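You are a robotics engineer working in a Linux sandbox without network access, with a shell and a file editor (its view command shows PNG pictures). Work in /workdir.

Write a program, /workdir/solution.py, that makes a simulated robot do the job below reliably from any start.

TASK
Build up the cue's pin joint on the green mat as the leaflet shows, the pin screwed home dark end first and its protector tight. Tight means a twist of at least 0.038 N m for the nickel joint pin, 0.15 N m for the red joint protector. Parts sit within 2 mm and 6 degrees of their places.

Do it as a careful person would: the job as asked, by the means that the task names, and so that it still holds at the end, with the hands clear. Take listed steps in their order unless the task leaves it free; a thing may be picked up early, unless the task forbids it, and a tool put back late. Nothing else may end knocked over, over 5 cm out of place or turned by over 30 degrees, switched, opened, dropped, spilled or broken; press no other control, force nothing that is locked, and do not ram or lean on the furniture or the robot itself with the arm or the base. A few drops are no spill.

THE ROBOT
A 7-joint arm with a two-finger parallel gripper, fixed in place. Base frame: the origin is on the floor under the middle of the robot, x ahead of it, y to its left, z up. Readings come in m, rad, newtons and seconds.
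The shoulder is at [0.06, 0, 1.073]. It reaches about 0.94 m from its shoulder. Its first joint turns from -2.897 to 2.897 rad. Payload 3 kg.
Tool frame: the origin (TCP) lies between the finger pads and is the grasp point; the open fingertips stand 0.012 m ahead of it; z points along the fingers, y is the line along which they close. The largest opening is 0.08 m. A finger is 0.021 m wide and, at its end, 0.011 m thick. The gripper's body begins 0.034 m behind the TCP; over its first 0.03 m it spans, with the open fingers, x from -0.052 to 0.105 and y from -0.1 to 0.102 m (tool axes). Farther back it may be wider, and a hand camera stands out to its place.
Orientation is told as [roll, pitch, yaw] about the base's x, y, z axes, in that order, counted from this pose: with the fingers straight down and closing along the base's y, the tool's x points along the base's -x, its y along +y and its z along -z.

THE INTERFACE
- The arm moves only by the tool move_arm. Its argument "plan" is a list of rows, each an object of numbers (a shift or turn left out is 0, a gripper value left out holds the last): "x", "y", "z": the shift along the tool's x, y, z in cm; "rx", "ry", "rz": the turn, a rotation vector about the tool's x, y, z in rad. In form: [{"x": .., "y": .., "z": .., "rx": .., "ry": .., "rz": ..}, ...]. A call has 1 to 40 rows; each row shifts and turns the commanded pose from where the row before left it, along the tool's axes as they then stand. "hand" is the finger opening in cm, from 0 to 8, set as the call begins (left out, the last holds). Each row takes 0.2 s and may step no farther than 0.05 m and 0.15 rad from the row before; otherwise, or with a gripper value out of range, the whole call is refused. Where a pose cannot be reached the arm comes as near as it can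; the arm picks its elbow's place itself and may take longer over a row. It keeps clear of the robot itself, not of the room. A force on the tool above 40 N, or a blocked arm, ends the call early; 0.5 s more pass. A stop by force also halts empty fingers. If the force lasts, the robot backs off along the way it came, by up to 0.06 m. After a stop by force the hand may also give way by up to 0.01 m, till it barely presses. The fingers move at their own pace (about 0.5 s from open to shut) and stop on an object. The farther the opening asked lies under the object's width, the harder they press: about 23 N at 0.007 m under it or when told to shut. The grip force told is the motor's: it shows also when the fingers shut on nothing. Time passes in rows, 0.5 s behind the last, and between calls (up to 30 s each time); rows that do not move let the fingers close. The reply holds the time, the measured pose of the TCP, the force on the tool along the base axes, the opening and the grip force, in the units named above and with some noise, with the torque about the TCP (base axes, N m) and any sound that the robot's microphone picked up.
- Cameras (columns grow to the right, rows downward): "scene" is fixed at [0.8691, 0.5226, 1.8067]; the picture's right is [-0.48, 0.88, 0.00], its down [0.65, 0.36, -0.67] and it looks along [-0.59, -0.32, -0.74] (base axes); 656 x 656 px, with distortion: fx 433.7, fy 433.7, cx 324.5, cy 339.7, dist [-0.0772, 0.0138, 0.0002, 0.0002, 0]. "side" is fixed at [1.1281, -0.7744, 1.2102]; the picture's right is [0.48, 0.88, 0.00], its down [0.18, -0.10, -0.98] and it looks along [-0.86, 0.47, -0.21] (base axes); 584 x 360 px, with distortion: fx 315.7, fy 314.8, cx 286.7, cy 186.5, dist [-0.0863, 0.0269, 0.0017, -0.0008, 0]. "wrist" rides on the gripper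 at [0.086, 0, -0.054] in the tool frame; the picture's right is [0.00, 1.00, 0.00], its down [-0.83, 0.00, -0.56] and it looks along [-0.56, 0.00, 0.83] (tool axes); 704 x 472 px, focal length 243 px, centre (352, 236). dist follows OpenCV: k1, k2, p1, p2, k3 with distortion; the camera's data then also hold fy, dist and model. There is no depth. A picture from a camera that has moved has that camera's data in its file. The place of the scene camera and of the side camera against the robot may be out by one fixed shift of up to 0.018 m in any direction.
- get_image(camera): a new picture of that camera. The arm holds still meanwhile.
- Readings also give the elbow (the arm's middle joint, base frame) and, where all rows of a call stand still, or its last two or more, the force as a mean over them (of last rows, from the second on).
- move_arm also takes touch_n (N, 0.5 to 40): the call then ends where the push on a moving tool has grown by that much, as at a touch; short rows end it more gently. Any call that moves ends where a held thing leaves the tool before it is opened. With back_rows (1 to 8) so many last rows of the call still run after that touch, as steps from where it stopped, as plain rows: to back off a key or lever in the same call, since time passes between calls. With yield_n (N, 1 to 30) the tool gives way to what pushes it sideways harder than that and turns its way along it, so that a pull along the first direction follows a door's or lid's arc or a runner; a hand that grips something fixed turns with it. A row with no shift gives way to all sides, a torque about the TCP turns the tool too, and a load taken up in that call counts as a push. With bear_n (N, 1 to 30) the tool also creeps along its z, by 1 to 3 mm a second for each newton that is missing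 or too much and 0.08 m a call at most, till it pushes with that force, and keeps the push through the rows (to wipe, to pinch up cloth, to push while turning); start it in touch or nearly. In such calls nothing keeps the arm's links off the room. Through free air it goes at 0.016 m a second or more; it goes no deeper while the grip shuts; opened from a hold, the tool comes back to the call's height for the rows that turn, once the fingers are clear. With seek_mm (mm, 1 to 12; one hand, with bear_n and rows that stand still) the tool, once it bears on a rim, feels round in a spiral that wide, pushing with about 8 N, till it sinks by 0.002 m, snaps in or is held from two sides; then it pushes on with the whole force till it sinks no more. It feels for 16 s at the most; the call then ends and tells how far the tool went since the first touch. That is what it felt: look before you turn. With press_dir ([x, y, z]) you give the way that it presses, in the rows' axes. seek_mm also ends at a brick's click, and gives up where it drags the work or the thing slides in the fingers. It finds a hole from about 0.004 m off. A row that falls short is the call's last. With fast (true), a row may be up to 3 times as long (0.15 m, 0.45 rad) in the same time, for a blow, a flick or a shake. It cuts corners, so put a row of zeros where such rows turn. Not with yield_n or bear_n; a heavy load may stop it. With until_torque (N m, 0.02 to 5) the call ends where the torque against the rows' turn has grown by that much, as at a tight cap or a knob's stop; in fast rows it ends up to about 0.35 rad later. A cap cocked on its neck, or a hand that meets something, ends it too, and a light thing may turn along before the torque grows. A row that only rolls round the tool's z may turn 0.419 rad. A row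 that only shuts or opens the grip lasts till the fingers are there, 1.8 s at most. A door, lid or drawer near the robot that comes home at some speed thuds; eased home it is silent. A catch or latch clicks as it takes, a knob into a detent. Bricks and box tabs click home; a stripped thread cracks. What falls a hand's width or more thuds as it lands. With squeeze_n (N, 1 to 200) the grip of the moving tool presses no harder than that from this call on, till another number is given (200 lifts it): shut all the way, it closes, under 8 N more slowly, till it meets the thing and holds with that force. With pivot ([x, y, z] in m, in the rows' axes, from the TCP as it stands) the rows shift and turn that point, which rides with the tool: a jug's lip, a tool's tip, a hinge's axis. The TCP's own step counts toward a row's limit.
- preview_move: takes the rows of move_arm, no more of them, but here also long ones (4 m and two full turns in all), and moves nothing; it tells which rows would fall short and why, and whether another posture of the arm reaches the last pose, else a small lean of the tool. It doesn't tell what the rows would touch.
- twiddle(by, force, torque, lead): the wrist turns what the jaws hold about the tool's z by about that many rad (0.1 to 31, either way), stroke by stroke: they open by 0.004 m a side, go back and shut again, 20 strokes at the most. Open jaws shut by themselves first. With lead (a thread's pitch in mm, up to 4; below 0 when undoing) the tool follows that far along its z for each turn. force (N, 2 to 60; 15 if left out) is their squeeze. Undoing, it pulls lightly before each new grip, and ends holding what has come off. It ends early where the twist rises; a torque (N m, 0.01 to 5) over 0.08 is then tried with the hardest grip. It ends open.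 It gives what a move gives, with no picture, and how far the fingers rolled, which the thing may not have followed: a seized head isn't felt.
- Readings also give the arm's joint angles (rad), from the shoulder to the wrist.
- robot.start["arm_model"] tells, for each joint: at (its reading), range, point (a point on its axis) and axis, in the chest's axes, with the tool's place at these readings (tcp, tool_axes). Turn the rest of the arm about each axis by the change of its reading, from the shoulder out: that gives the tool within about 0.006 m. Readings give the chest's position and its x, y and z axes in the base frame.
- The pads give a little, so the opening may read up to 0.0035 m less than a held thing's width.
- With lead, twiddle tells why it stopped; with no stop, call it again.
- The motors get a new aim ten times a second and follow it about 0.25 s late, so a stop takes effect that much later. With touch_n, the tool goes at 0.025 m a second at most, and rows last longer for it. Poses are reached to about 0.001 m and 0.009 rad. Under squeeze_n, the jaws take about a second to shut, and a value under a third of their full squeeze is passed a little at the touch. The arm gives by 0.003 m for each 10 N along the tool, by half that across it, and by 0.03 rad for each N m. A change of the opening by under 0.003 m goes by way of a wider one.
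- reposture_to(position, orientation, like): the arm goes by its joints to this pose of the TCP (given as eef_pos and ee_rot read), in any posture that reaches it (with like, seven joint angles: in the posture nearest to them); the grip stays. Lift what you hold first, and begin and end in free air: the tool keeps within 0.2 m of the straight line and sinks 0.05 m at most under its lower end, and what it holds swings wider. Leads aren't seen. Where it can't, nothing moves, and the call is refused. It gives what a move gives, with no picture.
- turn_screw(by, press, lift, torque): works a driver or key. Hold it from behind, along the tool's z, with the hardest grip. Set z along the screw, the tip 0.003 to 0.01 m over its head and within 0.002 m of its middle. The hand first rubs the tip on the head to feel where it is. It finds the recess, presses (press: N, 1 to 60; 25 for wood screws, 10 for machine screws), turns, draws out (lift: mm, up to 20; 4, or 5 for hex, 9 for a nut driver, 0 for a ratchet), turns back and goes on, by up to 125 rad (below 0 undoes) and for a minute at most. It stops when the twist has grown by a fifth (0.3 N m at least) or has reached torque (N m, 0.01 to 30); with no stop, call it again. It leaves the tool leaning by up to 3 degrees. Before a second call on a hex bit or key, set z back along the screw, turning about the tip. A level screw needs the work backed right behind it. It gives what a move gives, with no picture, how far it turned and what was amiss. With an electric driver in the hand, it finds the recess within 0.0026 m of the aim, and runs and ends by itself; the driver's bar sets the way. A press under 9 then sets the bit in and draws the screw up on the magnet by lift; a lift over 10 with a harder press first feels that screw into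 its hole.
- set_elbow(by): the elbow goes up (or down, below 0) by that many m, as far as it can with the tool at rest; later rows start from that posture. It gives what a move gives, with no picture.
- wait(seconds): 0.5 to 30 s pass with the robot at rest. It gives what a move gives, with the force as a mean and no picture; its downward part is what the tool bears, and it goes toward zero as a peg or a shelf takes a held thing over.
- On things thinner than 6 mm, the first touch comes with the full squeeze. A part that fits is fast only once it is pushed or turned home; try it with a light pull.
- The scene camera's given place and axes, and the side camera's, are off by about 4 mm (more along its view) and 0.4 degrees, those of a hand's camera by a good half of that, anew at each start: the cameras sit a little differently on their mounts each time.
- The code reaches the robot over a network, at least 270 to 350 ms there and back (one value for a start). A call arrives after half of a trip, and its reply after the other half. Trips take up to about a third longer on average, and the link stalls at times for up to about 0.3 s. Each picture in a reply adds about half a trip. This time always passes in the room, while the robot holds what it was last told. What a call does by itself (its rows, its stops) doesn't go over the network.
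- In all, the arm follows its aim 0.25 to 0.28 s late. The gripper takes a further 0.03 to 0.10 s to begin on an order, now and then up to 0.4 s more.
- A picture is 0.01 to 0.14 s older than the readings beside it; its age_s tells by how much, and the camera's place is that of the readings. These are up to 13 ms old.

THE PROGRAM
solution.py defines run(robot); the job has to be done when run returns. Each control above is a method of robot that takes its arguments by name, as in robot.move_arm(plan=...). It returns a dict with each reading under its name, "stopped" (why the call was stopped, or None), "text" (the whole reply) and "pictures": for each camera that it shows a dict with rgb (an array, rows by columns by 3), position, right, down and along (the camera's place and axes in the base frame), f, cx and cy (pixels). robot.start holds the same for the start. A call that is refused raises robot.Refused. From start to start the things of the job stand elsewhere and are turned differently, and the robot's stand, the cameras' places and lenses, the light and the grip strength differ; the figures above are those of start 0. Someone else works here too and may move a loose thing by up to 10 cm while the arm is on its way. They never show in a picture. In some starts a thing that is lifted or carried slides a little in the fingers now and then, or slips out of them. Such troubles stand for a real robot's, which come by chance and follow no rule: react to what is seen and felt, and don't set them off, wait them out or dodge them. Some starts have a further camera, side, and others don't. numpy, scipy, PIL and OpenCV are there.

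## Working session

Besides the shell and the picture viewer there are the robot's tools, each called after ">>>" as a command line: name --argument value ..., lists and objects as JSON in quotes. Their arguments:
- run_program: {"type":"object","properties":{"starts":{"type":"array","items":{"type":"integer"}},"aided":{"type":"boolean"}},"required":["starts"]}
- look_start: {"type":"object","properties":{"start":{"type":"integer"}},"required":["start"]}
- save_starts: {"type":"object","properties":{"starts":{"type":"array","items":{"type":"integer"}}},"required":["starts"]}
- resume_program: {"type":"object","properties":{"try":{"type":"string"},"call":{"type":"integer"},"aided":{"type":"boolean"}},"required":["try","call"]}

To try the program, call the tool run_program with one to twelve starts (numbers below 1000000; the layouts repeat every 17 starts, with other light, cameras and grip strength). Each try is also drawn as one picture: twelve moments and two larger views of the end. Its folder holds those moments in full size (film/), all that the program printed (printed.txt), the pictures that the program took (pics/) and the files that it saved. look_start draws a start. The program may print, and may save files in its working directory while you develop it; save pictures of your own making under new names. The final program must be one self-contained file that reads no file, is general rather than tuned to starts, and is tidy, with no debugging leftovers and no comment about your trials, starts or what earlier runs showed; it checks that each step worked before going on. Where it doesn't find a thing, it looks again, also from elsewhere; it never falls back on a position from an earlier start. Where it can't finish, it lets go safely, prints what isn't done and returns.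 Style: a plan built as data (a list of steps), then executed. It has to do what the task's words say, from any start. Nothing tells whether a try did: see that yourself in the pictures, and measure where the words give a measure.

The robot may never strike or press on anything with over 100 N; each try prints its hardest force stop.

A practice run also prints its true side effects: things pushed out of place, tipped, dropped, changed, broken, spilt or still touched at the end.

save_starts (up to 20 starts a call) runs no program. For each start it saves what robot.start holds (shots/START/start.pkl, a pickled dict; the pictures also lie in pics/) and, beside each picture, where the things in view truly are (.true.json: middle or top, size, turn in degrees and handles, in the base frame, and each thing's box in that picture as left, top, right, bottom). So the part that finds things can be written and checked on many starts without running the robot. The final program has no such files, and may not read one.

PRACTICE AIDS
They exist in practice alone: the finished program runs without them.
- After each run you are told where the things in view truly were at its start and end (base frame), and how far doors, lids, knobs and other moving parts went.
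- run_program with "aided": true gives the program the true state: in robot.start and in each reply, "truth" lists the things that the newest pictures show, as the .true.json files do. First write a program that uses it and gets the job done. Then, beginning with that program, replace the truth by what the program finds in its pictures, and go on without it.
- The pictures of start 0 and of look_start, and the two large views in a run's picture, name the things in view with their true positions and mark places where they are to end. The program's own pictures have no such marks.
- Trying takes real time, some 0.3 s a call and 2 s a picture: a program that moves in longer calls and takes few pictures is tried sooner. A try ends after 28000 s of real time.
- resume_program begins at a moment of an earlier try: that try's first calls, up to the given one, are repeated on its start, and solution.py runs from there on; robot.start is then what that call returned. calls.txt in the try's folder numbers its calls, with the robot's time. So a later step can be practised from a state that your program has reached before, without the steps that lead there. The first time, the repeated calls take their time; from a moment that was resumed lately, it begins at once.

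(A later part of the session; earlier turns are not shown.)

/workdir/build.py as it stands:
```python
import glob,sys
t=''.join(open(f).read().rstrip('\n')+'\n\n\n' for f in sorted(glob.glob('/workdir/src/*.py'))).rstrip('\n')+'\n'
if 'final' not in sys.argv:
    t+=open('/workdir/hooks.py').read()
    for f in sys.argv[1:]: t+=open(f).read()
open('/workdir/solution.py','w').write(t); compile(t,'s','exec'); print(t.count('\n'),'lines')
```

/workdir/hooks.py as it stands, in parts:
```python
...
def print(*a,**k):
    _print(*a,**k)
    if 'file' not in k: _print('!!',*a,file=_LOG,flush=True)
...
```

```bash
cd /workdir && grep -B6 -A3 "passed its limit" runs/0[2-4]*/log.txt | cut -c1-260 | head -90; sed -n 1,400p runs/041_start211/calls.txt | awk '{printf "%s:%s:%s ", $1,$2,substr($4,1,4)} END{print ""}' | cut -c1-1500
```

```text
runs/023_start27/log.txt-    #115 mv25 touch_n=3 t259 p 534.1 512.9 779.7 r 0.00 -0.00 1.31 F 0.9 0.0 0.2 M 0.04 w 36.1 g 0 
runs/023_start27/log.txt-  ONE pic 30 brass [534.5 513.2 741.9] tilt 0 sc 0.72 err [-0.5 -0.8 -0.1] ttilt 0 moved [-0.7  0.2  0. ]
runs/023_start27/log.txt-    #117 mv8 touch_n=3 t262 p 534.9 512.9 755.1 r 0.00 -0.00 1.31 F -1.1 -0.6 0.5 M -0.01 w 36.1 g 0 
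runs/023_start27/log.txt-    #118 mv6 touch_n=1.5 t264 p 535.8 514.0 751.8 r -0.00 -0.00 1.30 F 0.0 -0.6 -0.2 M 0.02 w 36.4 g 0 stopped in row 4: TOUCH
runs/023_start27/log.txt-    #119 mv4 bear_n=1.5 t265 p 533.5 513.9 753.4 r 0.00 -0.00 1.30 F -0.1 -0.3 1.7 M 0.03 w 36.4 g 0 
runs/023_start27/log.txt-  DOWN 1.5
runs/023_start27/log.txt:    #120 mv3 hand=0 t266 p 533.3 513.5 753.4 r 0.00 -0.00 1.30 F -0.7 -1.1 5.8 M 0.04 w 30.6 g 0 stopped in row 1: the force on the tool passed its limit at 40 N (the readings are from after the stop)
runs/023_start27/log.txt-    #121 mv3 hand=3.66 t268 p 533.7 513.9 753.4 r 0.00 -0.00 1.30 F -0.2 -0.1 0.3 M -0.01 w 36.3 g 0 
runs/023_start27/log.txt-!! put on the brass joint ring: the fingers did not get the brass joint ring
runs/023_start27/log.txt-STEP let go real 332 cpu 31
--
runs/023_start27/log.txt-    #167 mv25 touch_n=3 t391 p 534.9 513.7 782.4 r 0.00 0.00 -1.83 F -1.0 0.1 0.5 M -0.01 w 36.9 g 0 
runs/023_start27/log.txt-  ONE pic 48 brass [535.6 514.4 741.9] tilt 0 sc 0.85 err [ 0.6  0.4 -0.1] ttilt 0 moved [0.7 0.5 0. ]
runs/023_start27/log.txt-    #169 mv8 touch_n=3 t394 p 536.0 513.2 756.5 r 0.00 0.00 -1.83 F -0.3 -0.8 0.0 M 0.01 w 36.9 g 0 
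runs/023_start27/log.txt-    #170 mv6 touch_n=1.5 t396 p 535.3 514.2 751.9 r 0.00 0.00 -1.83 F 0.2 0.4 1.7 M -0.03 w 36.9 g 0 stopped in row 5: TOUCH
runs/023_start27/log.txt-    #171 mv4 bear_n=1.5 t397 p 535.1 513.5 751.6 r 0.00 0.00 -1.84 F -0.4 0.5 2.1 M 0.01 w 36.9 g 0 
runs/023_start27/log.txt-  DOWN -0.3
runs/023_start27/log.txt:    #172 mv3 hand=0 t398 p 535.1 513.1 751.6 r -0.00 0.00 -1.84 F -0.8 -0.9 5.8 M -0.02 w 25.2 g 0 stopped in row 1: the force on the tool passed its limit at 40 N (the readings are from after the stop)
runs/023_start27/log.txt-    #173 mv3 hand=3.66 t400 p 535.1 513.0 751.6 r 0.00 0.00 -1.84 F -0.2 -0.3 0.2 M 0.01 w 36.9 g 0 
runs/023_start27/log.txt-!! put on the brass joint ring: the fingers did not get the brass joint ring
runs/023_start27/log.txt-STEP let go real 482 cpu 50
--
runs/023_start27/log.txt-    #222 mv25 touch_n=3 t523 p 485.0 543.1 780.5 r -0.01 0.01 1.83 F 0.5 -0.5 0.3 M 0.00 w 37.2 g 0 
runs/023_start27/log.txt-  ONE pic 62 cream [485.  544.2 748.4] tilt 0 sc 0.65 err [0.  0.2 0.4] ttilt 0 moved [-0.2  0.5  0. ]
runs/023_start27/log.txt-    #224 mv8 touch_n=3 t526 p 485.9 542.4 755.0 r -0.01 0.01 1.83 F -0.5 0.3 0.1 M -0.01 w 37.2 g 0 
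runs/023_start27/log.txt-    #225 mv6 touch_n=1.5 t528 p 487.1 542.8 751.7 r -0.01 0.01 1.83 F 0.1 0.1 0.3 M 0.01 w 37.2 g 0 stopped in row 4: TOUCH
runs/023_start27/log.txt-    #226 mv4 bear_n=1.5 t530 p 487.2 542.9 751.6 r -0.00 0.01 1.83 F -0.1 -0.4 1.7 M 0.02 w 37.2 g 0 
runs/023_start27/log.txt-  DOWN -0.4
runs/023_start27/log.txt:    #227 mv3 hand=0 t531 p 486.9 543.6 752.5 r -0.00 0.01 1.83 F -0.9 -0.7 4.1 M -0.04 w 35.0 g 5 stopped in row 1: the force on the tool passed its limit at 40 N (the readings are from after the stop)
runs/023_start27/log.txt-    #228 mv3 hand=3.68 t532 p 486.8 543.5 752.4 r -0.00 0.01 1.83 F 0.1 0.0 0.1 M 0.02 w 37.2 g 0 
runs/023_start27/log.txt-!! put on the cream collar: the fingers did not get the cream joint collar
runs/023_start27/log.txt-STEP let go real 633 cpu 64
--
runs/023_start44/log.txt-    #33 mv25 touch_n=3 t95 p 399.6 508.9 781.1 r 0.00 0.01 1.83 F 0.5 0.2 -0.1 M -0.02 w 29.1 g 0 
runs/023_start44/log.txt-  ONE pic 15 black [398.9 509.3 741.2] tilt 0 sc 0.63 err [-0.1  1.3 -0.8] ttilt 0 moved [-0.1  0.9  0. ]
runs/023_start44/log.txt-    #35 mv8 touch_n=3 t98 p 398.3 509.8 754.5 r 0.00 0.01 1.83 F 0.0 -0.5 -0.3 M 0.02 w 29.1 g 0 
runs/023_start44/log.txt-    #36 mv6 touch_n=1.5 t100 p 399.0 508.5 753.1 r 0.00 0.01 1.83 F 0.1 0.5 0.3 M 0.01 w 29.1 g 0 stopped in row 5: TOUCH
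runs/023_start44/log.txt-    #37 mv4 bear_n=1.5 t101 p 399.1 508.2 753.0 r 0.00 0.00 1.82 F -0.2 0.4 1.6 M -0.07 w 29.1 g 0 
runs/023_start44/log.txt-  DOWN 1.8
runs/023_start44/log.txt:    #38 mv3 hand=0 t102 p 398.8 508.1 753.0 r 0.00 0.00 1.82 F -0.2 0.6 5.8 M 0.02 w 26.7 g 0 stopped in row 1: the force on the tool passed its limit at 40 N (the readings are from after the stop)
runs/023_start44/log.txt-    #39 mv3 hand=2.94 t104 p 398.7 508.1 753.0 r 0.00 0.00 1.82 F 0.1 0.2 0.0 M 0.00 w 28.9 g 0 
runs/023_start44/log.txt-!! put on the black joint ring: the fingers did not get the black joint ring
runs/023_start44/log.txt-STEP let go real 123 cpu 27
--
runs/023_start44/log.txt-    #89 mv25 touch_n=3 t237 p 247.9 399.9 778.5 r -0.00 0.00 1.31 F -0.3 0.3 0.4 M 0.01 w 37.1 g 0 
runs/023_start44/log.txt-  ONE pic 29 purple [246.7 400.1 742.2] tilt 0 sc 0.64 err [ 0.7  1.1 -0.8] ttilt 0 moved [0.4 0.7 0. ]
runs/023_start44/log.txt-    #91 mv8 touch_n=3 t240 p 246.5 400.7 753.4 r -0.00 0.00 1.31 F 0.6 0.0 0.4 M -0.01 w 37.1 g 0 
runs/023_start44/log.txt-    #92 mv6 touch_n=1.5 t242 p 245.0 400.0 752.9 r -0.00 0.00 1.31 F 0.3 -0.8 -0.1 M 0.00 w 37.1 g 0 stopped in row 3: TOUCH
runs/023_start44/log.txt-    #93 mv4 bear_n=1.5 t243 p 245.0 400.0 752.8 r -0.00 0.00 1.31 F -0.2 -0.3 2.2 M 0.03 w 37.1 g 0 
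runs/023_start44/log.txt-  DOWN 1.6
runs/023_start44/log.txt:    #94 mv3 hand=0 t245 p 244.1 400.1 753.1 r 0.00 0.00 1.31 F -1.5 -2.2 9.0 M 0.00 w 25.3 g 0 stopped in row 1: the force on the tool passed its limit at 40 N (the readings are from after the stop)
runs/023_start44/log.txt-    #95 mv3 hand=3.66 t246 p 245.6 402.5 751.7 r -0.00 0.00 1.31 F -0.1 -0.0 -0.0 M 0.00 w 36.2 g 0 
runs/023_start44/log.txt-!! put on the purple stitch ring: the fingers did not get the purple stitch ring
runs/023_start44/log.txt-STEP let go real 283 cpu 43
--
runs/023_start44/log.txt-    #117 mv25 touch_n=3 t311 p 244.7 400.7 781.0 r -0.00 0.00 -1.57 F -0.7 -0.2 -1.1 M 0.04 w 37.1 g 0 
runs/023_start44/log.txt-  ONE pic 38 purple [242.9 398.5 742.2] tilt 0 sc 0.76 err [-1.1 -1.5 -0.8] ttilt 0 moved [-1.2 -1.1  0. ]
runs/023_start44/log.txt-    #119 mv8 touch_n=3 t314 p 245.6 400.3 754.5 r -0.00 0.00 -1.57 F 0.2 -0.7 -0.5 M 0.02 w 37.1 g 0 
runs/023_start44/log.txt-    #120 mv6 touch_n=1.5 t316 p 244.8 400.7 752.3 r -0.00 0.00 -1.57 F 0.7 -0.2 1.6 M 0.01 w 37.1 g 0 stopped in row 4: TOUCH
runs/023_start44/log.txt-    #121 mv4 bear_n=1.5 t318 p 242.6 401.9 752.5 r 0.00 0.00 -1.57 F -0.3 -0.6 1.8 M -0.04 w 36.9 g 0 
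runs/023_start44/log.txt-  DOWN 1.3
runs/023_start44/log.txt:    #122 mv3 hand=0 t319 p 242.7 401.8 752.5 r 0.00 0.00 -1.57 F -0.6 -0.9 4.4 M -0.01 w 20.9 g 42 stopped in row 1: the force on the tool passed its limit at 40 N (the readings are from after the stop)
runs/023_start44/log.txt-    #123 mv12 t322 p 243.5 399.4 874.6 r 0.00 0.00 -1.57 F 0.2 0.0 0.1 M 0.00 w 20.9 g 42 
runs/023_start44/log.txt-  HELD [0. 0. 9.] pitch -0.0
runs/023_start44/log.txt-  POSE [389.5 603.3 807.6] yaw 0.24 lean -0 w 33 low 0 cost 0.0 room 5.0
--
runs/024_start0/log.txt-  POSE [119.2 537.8 752.4] yaw 0.90 lean -0 w 37 low 1 cost 2.6 room 5.0
runs/024_start0/log.txt-    #94 mv3 hand=3.66 t220 p 142.5 523.0 877.3 r -0.00 0.00 2.56 F -0.0 -0.2 0.1 M -0.01 w 36.8 g 0 
runs/024_start0/log.txt-    #95 mv5 t221 p 119.1 538.7 875.5 r 0.00 0.00 2.36 F 0.1 -0.7 0.4 M 0.00 w 36.8 g 0 
runs/024_start0/log.txt-    #96 mv25 touch_n=3 t227 p 118.5 537.2 781.4 r -0.00 0.00 2.36 F -0.6 0.4 -0.1 M -0.02 w 36.8 g 0 
runs/024_start0/log.txt-  ONE pic 26 brass [118.4 538.  742. ] tilt 0 sc 0.66 err [-0.6  0.  -0. ] ttilt 0 moved [-0.8  0.2 -0. ]
runs/024_start0/log.txt-    #98 mv8 touch_n=3 t230 p 120.1 538.3 755.0 r -0.00 0.00 2.36 F 0.2 -0.2 0.7 M 0.00 w 36.8 g 0 
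runs/024_start0/log.txt:    #99 mv6 touch_n=1.5 t232 p 120.1 538.4 751.6 r 0.00 0.00 2.35 F 0.0 -0.6 0.1 M 0.01 w 36.8 g 0 stopped in row 5: the force on the tool passed its limit at 40 N (the readings are from after the stop)
runs/024_start0/log.txt-    #100 mv4 bear_n=1.5 t234 p 120.2 538.4 751.5 r 0.00 0.00 2.35 F 0.1 -0.5 1.8 M 0.04 w 36.7 g 1 
runs/024_start0/log.txt-    #101 mv6 t236 p 120.2 538.5 751.5 r -0.00 0.00 2.35 F 0.1 0.0 -0.2 M -0.01 w 36.7 g 0 
runs/024_start0/log.txt-  DOWN -0.9
--
runs/024_start14/log.txt-  POSE [319.4 419.7 752.5] yaw 0.29 lean -0 w 37 low 1 cost 0.9 room 5.0
runs/024_start14/log.txt-    #60 mv3 hand=3.66 t150 p 333.1 453.1 876.8 r -0.01 -0.00 2.12 F 0.0 -0.0 0.1 M -0.01 w 36.8 g 0 
runs/024_start14/log.txt-    #61 mv13 t153 p 320.5 419.7 873.6 r 0.00 -0.01 1.31 F -0.5 0.1 0.2 M 0.00 w 36.8 g 0 
runs/024_start14/log.txt-    #62 mv25 touch_n=3 t159 p 320.3 419.8 780.7 r 0.00 -0.00 1.31 F 0.7 -0.3 -0.4 M -0.01 w 36.8 g 0 
runs/024_start14/log.txt-  ONE pic 20 purple [319.8 419.  743.1] tilt 0 sc 0.67 err [-0.2  0.   0.1] ttilt 0 moved [ 0.4 -0.7  0. ]
runs/024_start14/log.txt-    #64 mv8 touch_n=3 t162 p 320.1 419.7 756.2 r 0.00 -0.00 1.31 F 0.8 -1.6 0.1 M 0.01 w 36.8 g 0 
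runs/024_start14/log.txt:    #65 mv6 touch_n=1.5 t164 p 320.3 417.1 752.3 r 0.00 -0.00 1.31 F -1.0 0.1 -0.2 M 0.01 w 36.8 g 0 stopped in row 5: the force on the tool passed its limit at 40 N (the readings are from after the stop)
runs/024_start14/log.txt-    #66 mv4 bear_n=1.5 t165 p 320.3 417.1 752.2 r 0.00 -0.00 1.31 F 0.0 -0.5 2.1 M -0.01 w 36.8 g 0 
runs/024_start14/log.txt-    #67 mv6 t167 p 320.3 417.0 752.3 r 0.00 -0.00 1.31 F 0.1 -0.2 0.0 M 0.01 w 37.0 g 0 
runs/024_start14/log.txt-  DOWN -0.2
--
runs/024_start3/log.txt-  POSE [287.  488.3 751.5] yaw -0.22 lean -0 w 37 low 1 cost 4.6 room 3.0
runs/024_start3/log.txt-    #98 mv3 hand=3.66 t248 p 304.7 468.3 872.9 r -0.00 0.00 2.23 F 0.0 -0.1 -0.1 M -0.02 w 37.2 g 0 
1:4.0:move 2:4.3:get_ 3:6.0:move 4:6.3:get_ 5:8.0:move 6:8.3:get_ 7:12.8:move 8:19.4:move 9:19.7:get_ 10:25.4:move 11:25.7:get_ 12:28.6:move 13:28.9:get_ 14:31.7:move 15:32.0:get_ 16:37.5:move 17:37.8:get_ 18:43.7:move 19:44.0:get_ 20:49.9:move 21:50.2:get_ 22:54.7:move 23:55.0:get_ 24:58.6:move 25:59.0:get_ 26:91.5:move 27:91.9:get_ 28:97.1:move 29:97.4:get_ 30:102.1:move 31:102.4:get_ 32:105.2:prev 33:106.9:move 34:113.9:move 35:120.0:move 36:120.4:get_ 37:123.4:move 38:126.8:move 39:128.4:move 40:130.5:move 41:132.2:move 42:135.4:move 43:135.8:prev 44:139.2:move 45:139.5:get_ 46:145.5:move 47:146.8:move 48:149.6:move 49:152.4:move 50:155.7:move 51:158.5:move 52:158.8:get_ 53:160.8:move 54:162.0:move 55:164.4:move 56:167.3:move 57:170.1:move 58:173.0:move 59:175.8:move 60:177.5:move 61:179.8:move 62:182.2:move 63:182.5:get_ 64:187.3:move 65:187.6:get_ 66:192.9:move 67:193.2:get_ 68:195.8:prev 69:197.4:move 70:201.1:move 71:206.6:move 72:206.9:get_ 73:210.0:move 74:214.2:move 75:216.4:move 76:218.4:move 77:220.1:move 78:223.2:move 79:223.6:prev 80:226.4:move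 81:226.7:get_ 82:231.1:move 83:232.3:move 84:235.6:move 85:238.5:move 86:241.3:move 87:244.2:move 88:245.6:move 89:247.9:move 90:250.1:move 91:250.5:get_ 92:255.1:move 93:255.4:get_ 94:260.6:move 95:261.0:get_ 96:263.3:prev 97:264.8:move 98:268.3:move 99:273.7:move 100:274.0:get_ 101:277.0:move 102:281.6:move 103:283.2:move 104:285.2:move 105:286.9:move 106:289.9:move 107:290.3:prev 108:293.4:move 109:293.7:get_ 110:298.
```

```bash
cd /workdir && cat > light.py <<'E'


import traceback as _tb
class _Light:
    def __init__(s, r): s.r, s.start, s.Refused, s.h, s.n = r, r.start, r.Refused, [], 0
    def __getattr__(s, name):
        def f(**kw):
            s.n += 1
            r = getattr(s.r, name)(**kw)
            if name not in ('get_image', 'preview_move'):
                s.h = s.h[-3:] + [(s.n, name, {k: (v if k != 'plan' else len(v)) for k, v in kw.items()}, r['eef_pos'], r['ee_rot'], r['grip_width'], r['stopped'])]
                if 'limit' in (r['stopped'] or ''):
                    with open('stops.txt', 'a') as o:
                        print([x.name for x in _tb.extract_stack()[-8:]], *s.h, sep='\n', file=o)
            return r
        return f
_run = run
def run(robot): _run(_Light(robot))
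E
python build.py final && cat light.py >> solution.py && tail -3 solution.py
```

```text
1774 lines
        return f
_run = run
def run(robot): _run(_Light(robot))
```

>>> run_program --starts '[204,208,211,310,311,312,313,314]'

```text
start 204: the program ran to its end; ended at 970 s after 275 calls; force stops 0; side effects: none; picture: runs/045_start204/film.png
truly, at the start (base frame, m): purple stitch ring middle [0.395, 0.512, 0.743], turned 178.0 degrees; cream joint collar middle [0.259, 0.496, 0.753], turned 34.0 degrees; nickel joint pin middle [0.371, 0.453, 0.788], turned 0.0 degrees; red joint protector middle [0.391, 0.389, 0.751], turned -180.0 degrees; joint parts board middle [0.29, 0.453, 0.755], turned 0.0 degrees
truly, at the end (base frame, m): black joint ring middle [0.29, 0.603, 0.794], turned -114.0 degrees; purple stitch ring middle [0.29, 0.603, 0.799], turned 178.0 degrees; brass joint ring middle [0.29, 0.603, 0.804], turned 134.0 degrees; cream joint collar middle [0.29, 0.603, 0.814], turned 37.0 degrees; nickel joint pin middle [0.29, 0.603, 0.822], turned 15.0 degrees; red joint protector middle [0.29, 0.603, 0.847], turned -135.0 degrees; joint parts board middle [0.29, 0.453, 0.755], turned 0.0 degrees; screw-in bumper middle [0.61, 0.583, 0.875], turned 0.0 degrees; cream butt cap middle [0.61, 0.583, 0.872], turned 0.0 degrees; blue chalk box middle [0.04, 0.478, 0.751], turned 8.0 degrees; green tip tin middle [0.04, 0.573, 0.748], turned -6.0 degrees; cracked sleeve middle [0.61, 0.583, 0.818], turned 0.0 degrees; pin joint leaflet middle [0.247, 0.857, 0.873], turned 7.0 degrees; white mailer right inner wall middle [-0.062, 0.5, 0.741], turned to 0.0 degrees (shut 90.0, open 0.0)
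truly, parts that move: white mailer right inner wall turns from 90 (shut) to 0 (open) degrees: 0 at the start, 0 to 0 on the way, 0 at the end; white mailer right outer wall turns from 90 (shut) to 0 (open) degrees: -0 at the start, -0 to -0 on the way, -0 at the end; white mailer right front ear turns from 90 (shut) to 0 (open) degrees: -0 at the start, -0 to -0 on the way, -0 at the end; white mailer right back ear turns from 90 (shut) to 0 (open) degrees: 0 at the start, 0 to 0 on the way, 0 at the end; white mailer right lid wing turns from 90 (shut) to 0 (open) degrees: 0 at the start, 0 to 0 on the way, 0 at the end; white mailer right wall top turns from 90 (shut) to 0 (open) degrees: 0 at the start, 0 to 0 on the way, 0 at the end; white mailer front wall turns from 90 (shut) to 0 (open) degrees: 0 at the start, 0 to 0 on the way, 0 at the end; white mailer back wall turns from 90 (shut) to 0 (open) degrees: -0 at the start, -0 to -0 on the way, -0 at the end
The pin joint is built.

start 208: the program ran to its end; ended at 1033 s after 304 calls; force stops 1, the hardest at 40 N; side effects: none; picture: runs/045_start208/film.png
truly, at the start (base frame, m): purple stitch ring middle [0.081, 0.527, 0.749], turned -130.0 degrees; brass joint ring middle [0.197, 0.517, 0.752], turned -83.0 degrees; cream joint collar middle [0.288, 0.564, 0.751], turned 2.0 degrees; nickel joint pin middle [0.329, 0.508, 0.788], turned -1.0 degrees; red joint protector middle [0.341, 0.393, 0.764], turned 137.0 degrees; joint parts board middle [0.248, 0.51, 0.755], turned -1.0 degrees; screw-in bumper middle [0.51, 0.583, 0.875], turned 0.0 degrees; cream butt cap middle [0.51, 0.583, 0.872], turned 0.0 degrees; cracked sleeve middle [0.51, 0.583, 0.818], turned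 0.0 degrees
truly, at the end (base frame, m): purple stitch ring middle [0.19, 0.603, 0.799], turned 135.0 degrees; brass joint ring middle [0.19, 0.603, 0.804], turned -134.0 degrees; cream joint collar middle [0.19, 0.603, 0.814], turned 61.0 degrees; nickel joint pin middle [0.19, 0.603, 0.822], turned 6.0 degrees; red joint protector middle [0.19, 0.603, 0.847], turned 152.0 degrees; joint parts board middle [0.248, 0.51, 0.755], turned -1.0 degrees; screw-in bumper middle [0.51, 0.583, 0.875], turned 0.0 degrees; cream butt cap middle [0.51, 0.583, 0.872], turned 0.0 degrees; blue chalk box middle [-0.06, 0.478, 0.751], turned 8.0 degrees; cracked sleeve middle [0.51, 0.583, 0.818], turned 0.0 degrees; green tip tin middle [-0.06, 0.573, 0.748], turned -6.0 degrees; pin joint leaflet middle [0.12, 0.811, 0.873], turned 4.0 degrees; white mailer right inner wall middle [-0.162, 0.5, 0.741], turned to 0.0 degrees (shut 90.0, open 0.0)
truly, parts that move: white mailer right inner wall turns from 90 (shut) to 0 (open) degrees: 0 at the start, 0 to 0 on the way, 0 at the end; white mailer right outer wall turns from 90 (shut) to 0 (open) degrees: -0 at the start, -0 to -0 on the way, -0 at the end; white mailer right front ear turns from 90 (shut) to 0 (open) degrees: -0 at the start, -0 to -0 on the way, -0 at the end; white mailer right back ear turns from 90 (shut) to 0 (open) degrees: 0 at the start, 0 to 0 on the way, 0 at the end; white mailer right lid wing turns from 90 (shut) to 0 (open) degrees: 0 at the start, 0 to 0 on the way, 0 at the end; white mailer right wall top turns from 90 (shut) to 0 (open) degrees: 0 at the start, 0 to 0 on the way, 0 at the end; white mailer front wall turns from 90 (shut) to 0 (open) degrees: 0 at the start, 0 to 0 on the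 way, 0 at the end; white mailer back wall turns from 90 (shut) to 0 (open) degrees: -0 at the start, -0 to -0 on the way, -0 at the end
The pin joint is built.

start 211: the program ran to its end; ended at 1003 s after 301 calls; force stops 1, the hardest at 40 N; side effects: none; picture: runs/045_start211/film.png
truly, at the start (base frame, m): black joint ring middle [0.393, 0.498, 0.747], turned 161.0 degrees; purple stitch ring middle [0.264, 0.36, 0.743], turned -148.0 degrees; brass joint ring middle [0.182, 0.363, 0.742], turned -89.0 degrees; cream joint collar middle [0.375, 0.395, 0.748], turned -79.0 degrees; nickel joint pin middle [0.386, 0.456, 0.788], turned -1.0 degrees; red joint protector middle [0.173, 0.663, 0.764], turned -124.0 degrees; joint parts board middle [0.305, 0.458, 0.755], turned -1.0 degrees; blue chalk box middle [0.09, 0.478, 0.751], turned 8.0 degrees; green tip tin middle [0.09, 0.573, 0.748], turned -6.0 degrees; white mailer right inner wall middle [-0.012, 0.5, 0.741], turned to 0.0 degrees (shut 90.0, open 0.0)
truly, at the end (base frame, m): black joint ring middle [0.34, 0.603, 0.794], turned 135.0 degrees; purple stitch ring middle [0.34, 0.603, 0.799], turned -148.0 degrees; brass joint ring middle [0.34, 0.603, 0.804], turned -104.0 degrees; cream joint collar middle [0.34, 0.603, 0.814], turned -110.0 degrees; red joint protector middle [0.34, 0.603, 0.847], turned -150.0 degrees; joint parts board middle [0.303, 0.457, 0.755], turned -1.0 degrees; screw-in bumper middle [0.66, 0.583, 0.875], turned 0.0 degrees; cream butt cap middle [0.66, 0.583, 0.872], turned 0.0 degrees; blue chalk box middle [0.09, 0.478, 0.751], turned 8.0 degrees; cracked sleeve middle [0.66, 0.583, 0.818], turned 0.0 degrees; green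 tip tin middle [0.09, 0.573, 0.748], turned -6.0 degrees; pin joint leaflet middle [0.257, 0.867, 0.873], turned -8.0 degrees; white mailer right inner wall middle [-0.012, 0.5, 0.741], turned to 0.0 degrees (shut 90.0, open 0.0)
truly, parts that move: white mailer right inner wall turns from 90 (shut) to 0 (open) degrees: 0 at the start, 0 to 0 on the way, 0 at the end; white mailer right wall top turns from 90 (shut) to 0 (open) degrees: 0 at the start, 0 to 0 on the way, 0 at the end; white mailer right outer wall turns from 90 (shut) to 0 (open) degrees: -0 at the start, -0 to -0 on the way, -0 at the end; white mailer right front ear turns from 90 (shut) to 0 (open) degrees: -0 at the start, -0 to -0 on the way, -0 at the end; white mailer right back ear turns from 90 (shut) to 0 (open) degrees: 0 at the start, 0 to 0 on the way, 0 at the end; white mailer right lid wing turns from 90 (shut) to 0 (open) degrees: 0 at the start, 0 to 0 on the way, 0 at the end; white mailer front wall turns from 90 (shut) to 0 (open) degrees: 0 at the start, 0 to 0 on the way, 0 at the end; white mailer back wall turns from 90 (shut) to 0 (open) degrees: -0 at the start, -0 to -0 on the way, -0 at the end
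put on the black joint ring: the black joint ring is no longer where it was
The pin joint is built.

start 310: the program ran to its end; ended at 1129 s after 328 calls; force stops 0; side effects: none; picture: runs/045_start310/film.png
truly, at the start (base frame, m): brass joint ring middle [0.197, 0.517, 0.752], turned -83.0 degrees; cream joint collar middle [0.288, 0.564, 0.751], turned 2.0 degrees; nickel joint pin middle [0.329, 0.508, 0.788], turned -1.0 degrees; red joint protector middle [0.341, 0.393, 0.764], turned 137.0 degrees; joint parts board middle [0.248, 0.51, 0.755], turned -1.0 degrees; screw-in bumper middle [0.51, 0.583, 0.875], turned 0.0 degrees; cream butt cap middle [0.51, 0.583, 0.872], turned 0.0 degrees; red trim ring middle [0.51, 0.583, 0.858], turned 0.0 degrees; black stitch ring middle [0.51, 0.583, 0.853], turned 0.0 degrees; cracked sleeve middle [0.51, 0.583, 0.818], turned 0.0 degrees
truly, at the end (base frame, m): purple stitch ring middle [0.19, 0.603, 0.799], turned 119.0 degrees; brass joint ring middle [0.19, 0.603, 0.804], turned -136.0 degrees; cream joint collar middle [0.19, 0.603, 0.814], turned 61.0 degrees; red joint protector middle [0.19, 0.603, 0.847], turned 152.0 degrees; joint parts board middle [0.247, 0.507, 0.755], turned 0.0 degrees; cream butt cap middle [0.51, 0.583, 0.872], turned 0.0 degrees; blue chalk box middle [-0.06, 0.478, 0.751], turned 8.0 degrees; cracked sleeve middle [0.51, 0.583, 0.818], turned 0.0 degrees; pin joint leaflet middle [0.12, 0.811, 0.873], turned 4.0 degrees; green tip tin middle [-0.06, 0.573, 0.748], turned -6.0 degrees; white mailer right inner wall middle [-0.162, 0.5, 0.741], turned to 0.0 degrees (shut 90.0, open 0.0)
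truly, parts that move: white mailer right inner wall turns from 90 (shut) to 0 (open) degrees: 0 at the start, 0 to 0 on the way, 0 at the end; white mailer right wall top turns from 90 (shut) to 0 (open) degrees: 0 at the start, 0 to 0 on the way, 0 at the end; white mailer right outer wall turns from 90 (shut) to 0 (open) degrees: -0 at the start, -0 to -0 on the way, -0 at the end; white mailer right front ear turns from 90 (shut) to 0 (open) degrees: -0 at the start, -0 to -0 on the way, -0 at the end; white mailer right back ear turns from 90 (shut) to 0 (open) degrees: 0 at the start, 0 to 0 on the way, 0 at the end; white mailer right lid wing turns from 90 (shut) to 0 (open) degrees: 0 at the start, 0 to 0 on the way, 0 at the end; white mailer front wall turns from 90 (shut) to 0 (open) degrees: 0 at the start, 0 to 0 on the way, 0 at the end; white mailer back wall turns from 90 (shut) to 0 (open) degrees: -0 at the start, -0 to -0 on the way, -0 at the end
put on the purple stitch ring: the fingertips do not get down beside the purple stitch ring
The pin joint is built.

start 311: the program ran to its end; ended at 918 s after 265 calls; force stops 0; side effects: none; picture: runs/045_start311/film.png
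truly, at the start (base frame, m): black joint ring middle [0.201, 0.533, 0.742], turned 24.0 degrees; purple stitch ring middle [0.508, 0.554, 0.743], turned 41.0 degrees; brass joint ring middle [0.293, 0.448, 0.742], turned 118.0 degrees; cream joint collar middle [0.306, 0.584, 0.748], turned 36.0 degrees; nickel joint pin middle [0.458, 0.507, 0.788], turned -2.0 degrees; red joint protector middle [0.478, 0.71, 0.764], turned -87.0 degrees; white mailer right front ear middle [-0.038, 0.467, 0.741], turned to -0.0 degrees (shut 90.0, open 0.0); white mailer front wall middle [-0.145, 0.466, 0.741], turned to 0.0 degrees (shut 90.0, open 0.0); white mailer right outer wall middle [-0.028, 0.55, 0.741], turned to -0.0 degrees (shut 90.0, open 0.0); white mailer right wall top middle [0.005, 0.55, 0.741], turned to 0.0 degrees (shut 90.0, open 0.0); white mailer right inner wall middle [0.038, 0.55, 0.741], turned to 0.0 degrees (shut 90.0, open 0.0); white mailer middle [-0.145, 0.55, 0.741], turned 0.0 degrees; white mailer left front ear middle [-0.252, 0.467, 0.741], turned to -0.0 degrees (shut 90.0, open 0.0); blue chalk box middle [0.14, 0.528, 0.751], turned 8.0 degrees; white mailer right back ear middle [-0.038, 0.633, 0.741], turned to 0.0 degrees (shut 90.0, open 0.0); white mailer back wall middle [-0.145, 0.635, 0.741], turned to -0.0 degrees (shut 90.0, open 0.0)
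truly, at the end (base frame, m): purple stitch ring middle [0.39, 0.653, 0.799], turned 40.0 degrees; brass joint ring middle [0.39, 0.653, 0.804], turned 111.0 degrees; cream joint collar middle [0.39, 0.653, 0.814], turned 28.0 degrees; red joint protector middle [0.39, 0.653, 0.847], turned 174.0 degrees; joint parts board middle [0.376, 0.509, 0.755], turned -2.0 degrees; screw-in bumper middle [0.71, 0.633, 0.875], turned 0.0 degrees; cream butt cap middle [0.71, 0.633, 0.872], turned 0.0 degrees; blue chalk box middle [0.14, 0.528, 0.751], turned 8.0 degrees; green tip tin middle [0.14, 0.623, 0.748], turned -6.0 degrees; cracked sleeve middle [0.71, 0.633, 0.818], turned 0.0 degrees; white mailer right inner wall middle [0.038, 0.55, 0.741], turned to 0.0 degrees (shut 90.0, open 0.0)
truly, parts that move: white mailer right front ear turns from 90 (shut) to 0 (open) degrees: -0 at the start, -0 to -0 on the way, -0 at the end; white mailer front wall turns from 90 (shut) to 0 (open) degrees: 0 at the start, 0 to 0 on the way, 0 at the end; white mailer right outer wall turns from 90 (shut) to 0 (open) degrees: -0 at the start, -0 to -0 on the way, -0 at the end; white mailer right wall top turns from 90 (shut) to 0 (open) degrees: 0 at the start, 0 to 0 on the way, 0 at the end; white mailer right inner wall turns from 90 (shut) to 0 (open) degrees: 0 at the start, 0 to 0 on the way, 0 at the end; white mailer left front ear turns from 90 (shut) to 0 (open) degrees: -0 at the start, -0 to -0 on the way, -0 at the end; white mailer right back ear turns from 90 (shut) to 0 (open) degrees: 0 at the start, 0 to 0 on the way, 0 at the end; white mailer back wall turns from 90 (shut) to 0 (open) degrees: -0 at the start, -0 to -0 on the way, -0 at the end
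The pin joint is built.

start 312: the program ran to its end; ended at 900 s after 264 calls; force stops 0; side effects: none; picture: runs/045_start312/film.png
truly, at the start (base frame, m): black joint ring middle [0.602, 0.274, 0.742], turned -140.0 degrees; brass joint ring middle [0.692, 0.083, 0.742], turned -113.0 degrees; cream joint collar middle [0.546, 0.346, 0.748], turned 79.0 degrees; nickel joint pin middle [0.59, 0.188, 0.788], turned -45.0 degrees; red joint protector middle [0.818, 0.235, 0.764], turned -116.0 degrees
truly, at the end (base frame, m): purple stitch ring middle [0.667, 0.327, 0.799], turned -10.0 degrees; brass joint ring middle [0.667, 0.327, 0.804], turned -37.0 degrees; cream joint collar middle [0.667, 0.328, 0.814], turned 70.0 degrees; red joint protector middle [0.667, 0.327, 0.847], turned -109.0 degrees; joint parts board middle [0.532, 0.246, 0.755], turned -45.0 degrees; cream butt cap middle [0.879, 0.087, 0.872], turned -45.0 degrees; blue chalk box middle [0.402, 0.416, 0.751], turned -37.0 degrees; cracked sleeve middle [0.879, 0.087, 0.818], turned -45.0 degrees; green tip tin middle [0.469, 0.483, 0.748], turned -51.0 degrees; pin joint leaflet middle [0.803, 0.537, 0.873], turned -33.0 degrees; white mailer right inner wall middle [0.345, 0.503, 0.741], turned to 0.0 degrees (shut 90.0, open 0.0)
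truly, parts that move: white mailer right inner wall turns from 90 (shut) to 0 (open) degrees: 0 at the start, 0 to 0 on the way, 0 at the end; white mailer right wall top turns from 90 (shut) to 0 (open) degrees: 0 at the start, 0 to 0 on the way, 0 at the end; white mailer right outer wall turns from 90 (shut) to 0 (open) degrees: -0 at the start, -0 to -0 on the way, -0 at the end; white mailer right front ear turns from 90 (shut) to 0 (open) degrees: -0 at the start, -0 to -0 on the way, -0 at the end; white mailer right back ear turns from 90 (shut) to 0 (open) degrees: 0 at the start, 0 to 0 on the way, 0 at the end; white mailer right lid wing turns from 90 (shut) to 0 (open) degrees: 0 at the start, 0 to 0 on the way, 0 at the end; white mailer front wall turns from 90 (shut) to 0 (open) degrees: 0 at the start, 0 to 0 on the way, 0 at the end; white mailer back wall turns from 90 (shut) to 0 (open) degrees: -0 at the start, -0 to -0 on the way, -0 at the end
The pin joint is built.

start 313: the program ran to its end; ended at 906 s after 271 calls; force stops 0; side effects: none; picture: runs/045_start313/film.png
truly, at the start (base frame, m): black joint ring middle [0.393, 0.498, 0.747], turned 161.0 degrees; purple stitch ring middle [0.264, 0.36, 0.743], turned -148.0 degrees; brass joint ring middle [0.182, 0.363, 0.742], turned -89.0 degrees; cream joint collar middle [0.375, 0.395, 0.748], turned -79.0 degrees; nickel joint pin middle [0.386, 0.456, 0.788], turned -1.0 degrees; red joint protector middle [0.173, 0.663, 0.764], turned -124.0 degrees; blue chalk box middle [0.09, 0.478, 0.751], turned 8.0 degrees; green tip tin middle [0.09, 0.573, 0.748], turned -6.0 degrees; joint parts board middle [0.305, 0.458, 0.755], turned -1.0 degrees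; white mailer right inner wall middle [-0.012, 0.5, 0.741], turned to 0.0 degrees (shut 90.0, open 0.0); white mailer right outer wall middle [-0.078, 0.5, 0.741], turned to -0.0 degrees (shut 90.0, open 0.0); white mailer right front ear middle [-0.088, 0.417, 0.741], turned to -0.0 degrees (shut 90.0, open 0.0); white mailer right back ear middle [-0.088, 0.583, 0.741], turned to 0.0 degrees (shut 90.0, open 0.0)
truly, at the end (base frame, m): black joint ring middle [0.34, 0.603, 0.794], turned 150.0 degrees; purple stitch ring middle [0.34, 0.603, 0.799], turned -149.0 degrees; brass joint ring middle [0.34, 0.603, 0.804], turned -103.0 degrees; cream joint collar middle [0.34, 0.603, 0.814], turned -80.0 degrees; red joint protector middle [0.34, 0.603, 0.847], turned -147.0 degrees; joint parts board middle [0.305, 0.458, 0.755], turned -1.0 degrees; screw-in bumper middle [0.66, 0.583, 0.875], turned 0.0 degrees; cream butt cap middle [0.66, 0.583, 0.872], turned 0.0 degrees; blue chalk box middle [0.09, 0.478, 0.751], turned 8.0 degrees; cracked sleeve middle [0.66, 0.583, 0.818], turned 0.0 degrees; green tip tin middle [0.09, 0.573, 0.748], turned -6.0 degrees; pin joint leaflet middle [0.257, 0.867, 0.873], turned -8.0 degrees; white mailer right inner wall middle [-0.012, 0.5, 0.741], turned to 0.0 degrees (shut 90.0, open 0.0)
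truly, parts that move: white mailer right inner wall turns from 90 (shut) to 0 (open) degrees: 0 at the start, 0 to 0 on the way, 0 at the end; white mailer right outer wall turns from 90 (shut) to 0 (open) degrees: -0 at the start, -0 to -0 on the way, -0 at the end; white mailer right front ear turns from 90 (shut) to 0 (open) degrees: -0 at the start, -0 to -0 on the way, -0 at the end; white mailer right back ear turns from 90 (shut) to 0 (open) degrees: 0 at the start, 0 to 0 on the way, 0 at the end; white mailer right wall top turns from 90 (shut) to 0 (open) degrees: 0 at the start, 0 to 0 on the way, 0 at the end; white mailer right lid wing turns from 90 (shut) to 0 (open) degrees: 0 at the start, 0 to 0 on the way, 0 at the end; white mailer front wall turns from 90 (shut) to 0 (open) degrees: 0 at the start, 0 to 0 on the way, 0 at the end; white mailer back wall turns from 90 (shut) to 0 (open) degrees: -0 at the start, -0 to -0 on the way, -0 at the end
The pin joint is built.

start 314: the program ran to its end; ended at 891 s after 269 calls; force stops 0; side effects: none; picture: runs/045_start314/film.png
truly, at the start (base frame, m): black joint ring middle [0.514, 0.475, 0.742], turned 139.0 degrees; purple stitch ring middle [0.284, 0.486, 0.743], turned -111.0 degrees; brass joint ring middle [0.509, 0.499, 0.742], turned -72.0 degrees; cream joint collar middle [0.433, 0.492, 0.748], turned 87.0 degrees; nickel joint pin middle [0.422, 0.566, 0.788], turned -2.0 degrees; red joint protector middle [0.456, 0.725, 0.764], turned 143.0 degrees; blue chalk box middle [0.09, 0.578, 0.751], turned 8.0 degrees; white mailer right front ear middle [-0.088, 0.517, 0.741], turned to -0.0 degrees (shut 90.0, open 0.0)
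truly, at the end (base frame, m): black joint ring middle [0.34, 0.703, 0.794], turned 138.0 degrees; purple stitch ring middle [0.34, 0.703, 0.799], turned -104.0 degrees; brass joint ring middle [0.34, 0.703, 0.804], turned -67.0 degrees; cream joint collar middle [0.34, 0.703, 0.814], turned 109.0 degrees; red joint protector middle [0.34, 0.703, 0.847], turned -171.0 degrees; joint parts board middle [0.341, 0.57, 0.755], turned -2.0 degrees; blue chalk box middle [0.09, 0.578, 0.751], turned 8.0 degrees; cracked sleeve middle [0.66, 0.683, 0.818], turned 0.0 degrees; green tip tin middle [0.09, 0.673, 0.748], turned -6.0 degrees; pin joint leaflet middle [0.277, 0.952, 0.873], turned 5.0 degrees; white mailer right inner wall middle [-0.012, 0.6, 0.741], turned to 0.0 degrees (shut 90.0, open 0.0)
truly, parts that move: white mailer right front ear turns from 90 (shut) to 0 (open) degrees: -0 at the start, -0 to -0 on the way, -0 at the end; white mailer right inner wall turns from 90 (shut) to 0 (open) degrees: 0 at the start, 0 to 0 on the way, 0 at the end; white mailer right outer wall turns from 90 (shut) to 0 (open) degrees: -0 at the start, -0 to -0 on the way, -0 at the end; white mailer right back ear turns from 90 (shut) to 0 (open) degrees: 0 at the start, 0 to 0 on the way, 0 at the end; white mailer right lid wing turns from 90 (shut) to 0 (open) degrees: 0 at the start, 0 to 0 on the way, 0 at the end; white mailer right wall top turns from 90 (shut) to 0 (open) degrees: 0 at the start, 0 to 0 on the way, 0 at the end
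The pin joint is built.
```

```bash
cd /workdir && for f in runs/045*/stops.txt; do echo $f; cut -c1-330 $f; done
```

```text
runs/045_start208/stops.txt
['attempt', 'put_on', 'fetch', 'pick', 'touch_down', 'feel_toward', 'call', 'f']
(32, 'move_arm', {'plan': 14}, [0.0585, 0.3836, 0.8723], [-0.002, 0.006, 1.84], 0.036, None)
(33, 'move_arm', {'plan': 24, 'touch_n': 3}, [0.0589, 0.3843, 0.7839], [-0.003, 0.005, 1.833], 0.036, None)
(35, 'move_arm', {'plan': 8, 'touch_n': 3}, [0.0583, 0.3834, 0.7565], [-0.003, 0.005, 1.831], 0.036, None)
(36, 'move_arm', {'plan': 21, 'touch_n': 1.5}, [0.0589, 0.3845, 0.7531], [-0.003, 0.005, 1.831], 0.036, 'stopped in row 18: the force on the tool passed its limit at 40 N (the readings are from after the stop); the commanded pose is now the measured one')
runs/045_start211/stops.txt
['attempt', 'put_on', 'fetch', 'pick', 'touch_down', 'feel_toward', 'call', 'f']
(117, 'move_arm', {'plan': 10}, [0.1835, 0.3642, 0.8698], [-0.002, 0.006, 1.57], 0.0373, None)
(118, 'move_arm', {'plan': 23, 'touch_n': 3}, [0.1816, 0.3644, 0.7825], [-0.002, 0.004, 1.57], 0.0373, None)
(120, 'move_arm', {'plan': 8, 'touch_n': 3}, [0.1837, 0.3641, 0.7561], [-0.002, 0.006, 1.57], 0.0373, None)
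(121, 'move_arm', {'plan': 21, 'touch_n': 1.5}, [0.1819, 0.3636, 0.7514], [0.0, 0.004, 1.57], 0.0373, 'stopped in row 20: the force on the tool passed its limit at 40 N (the readings are from after the stop); the commanded pose is now the measured one')
```

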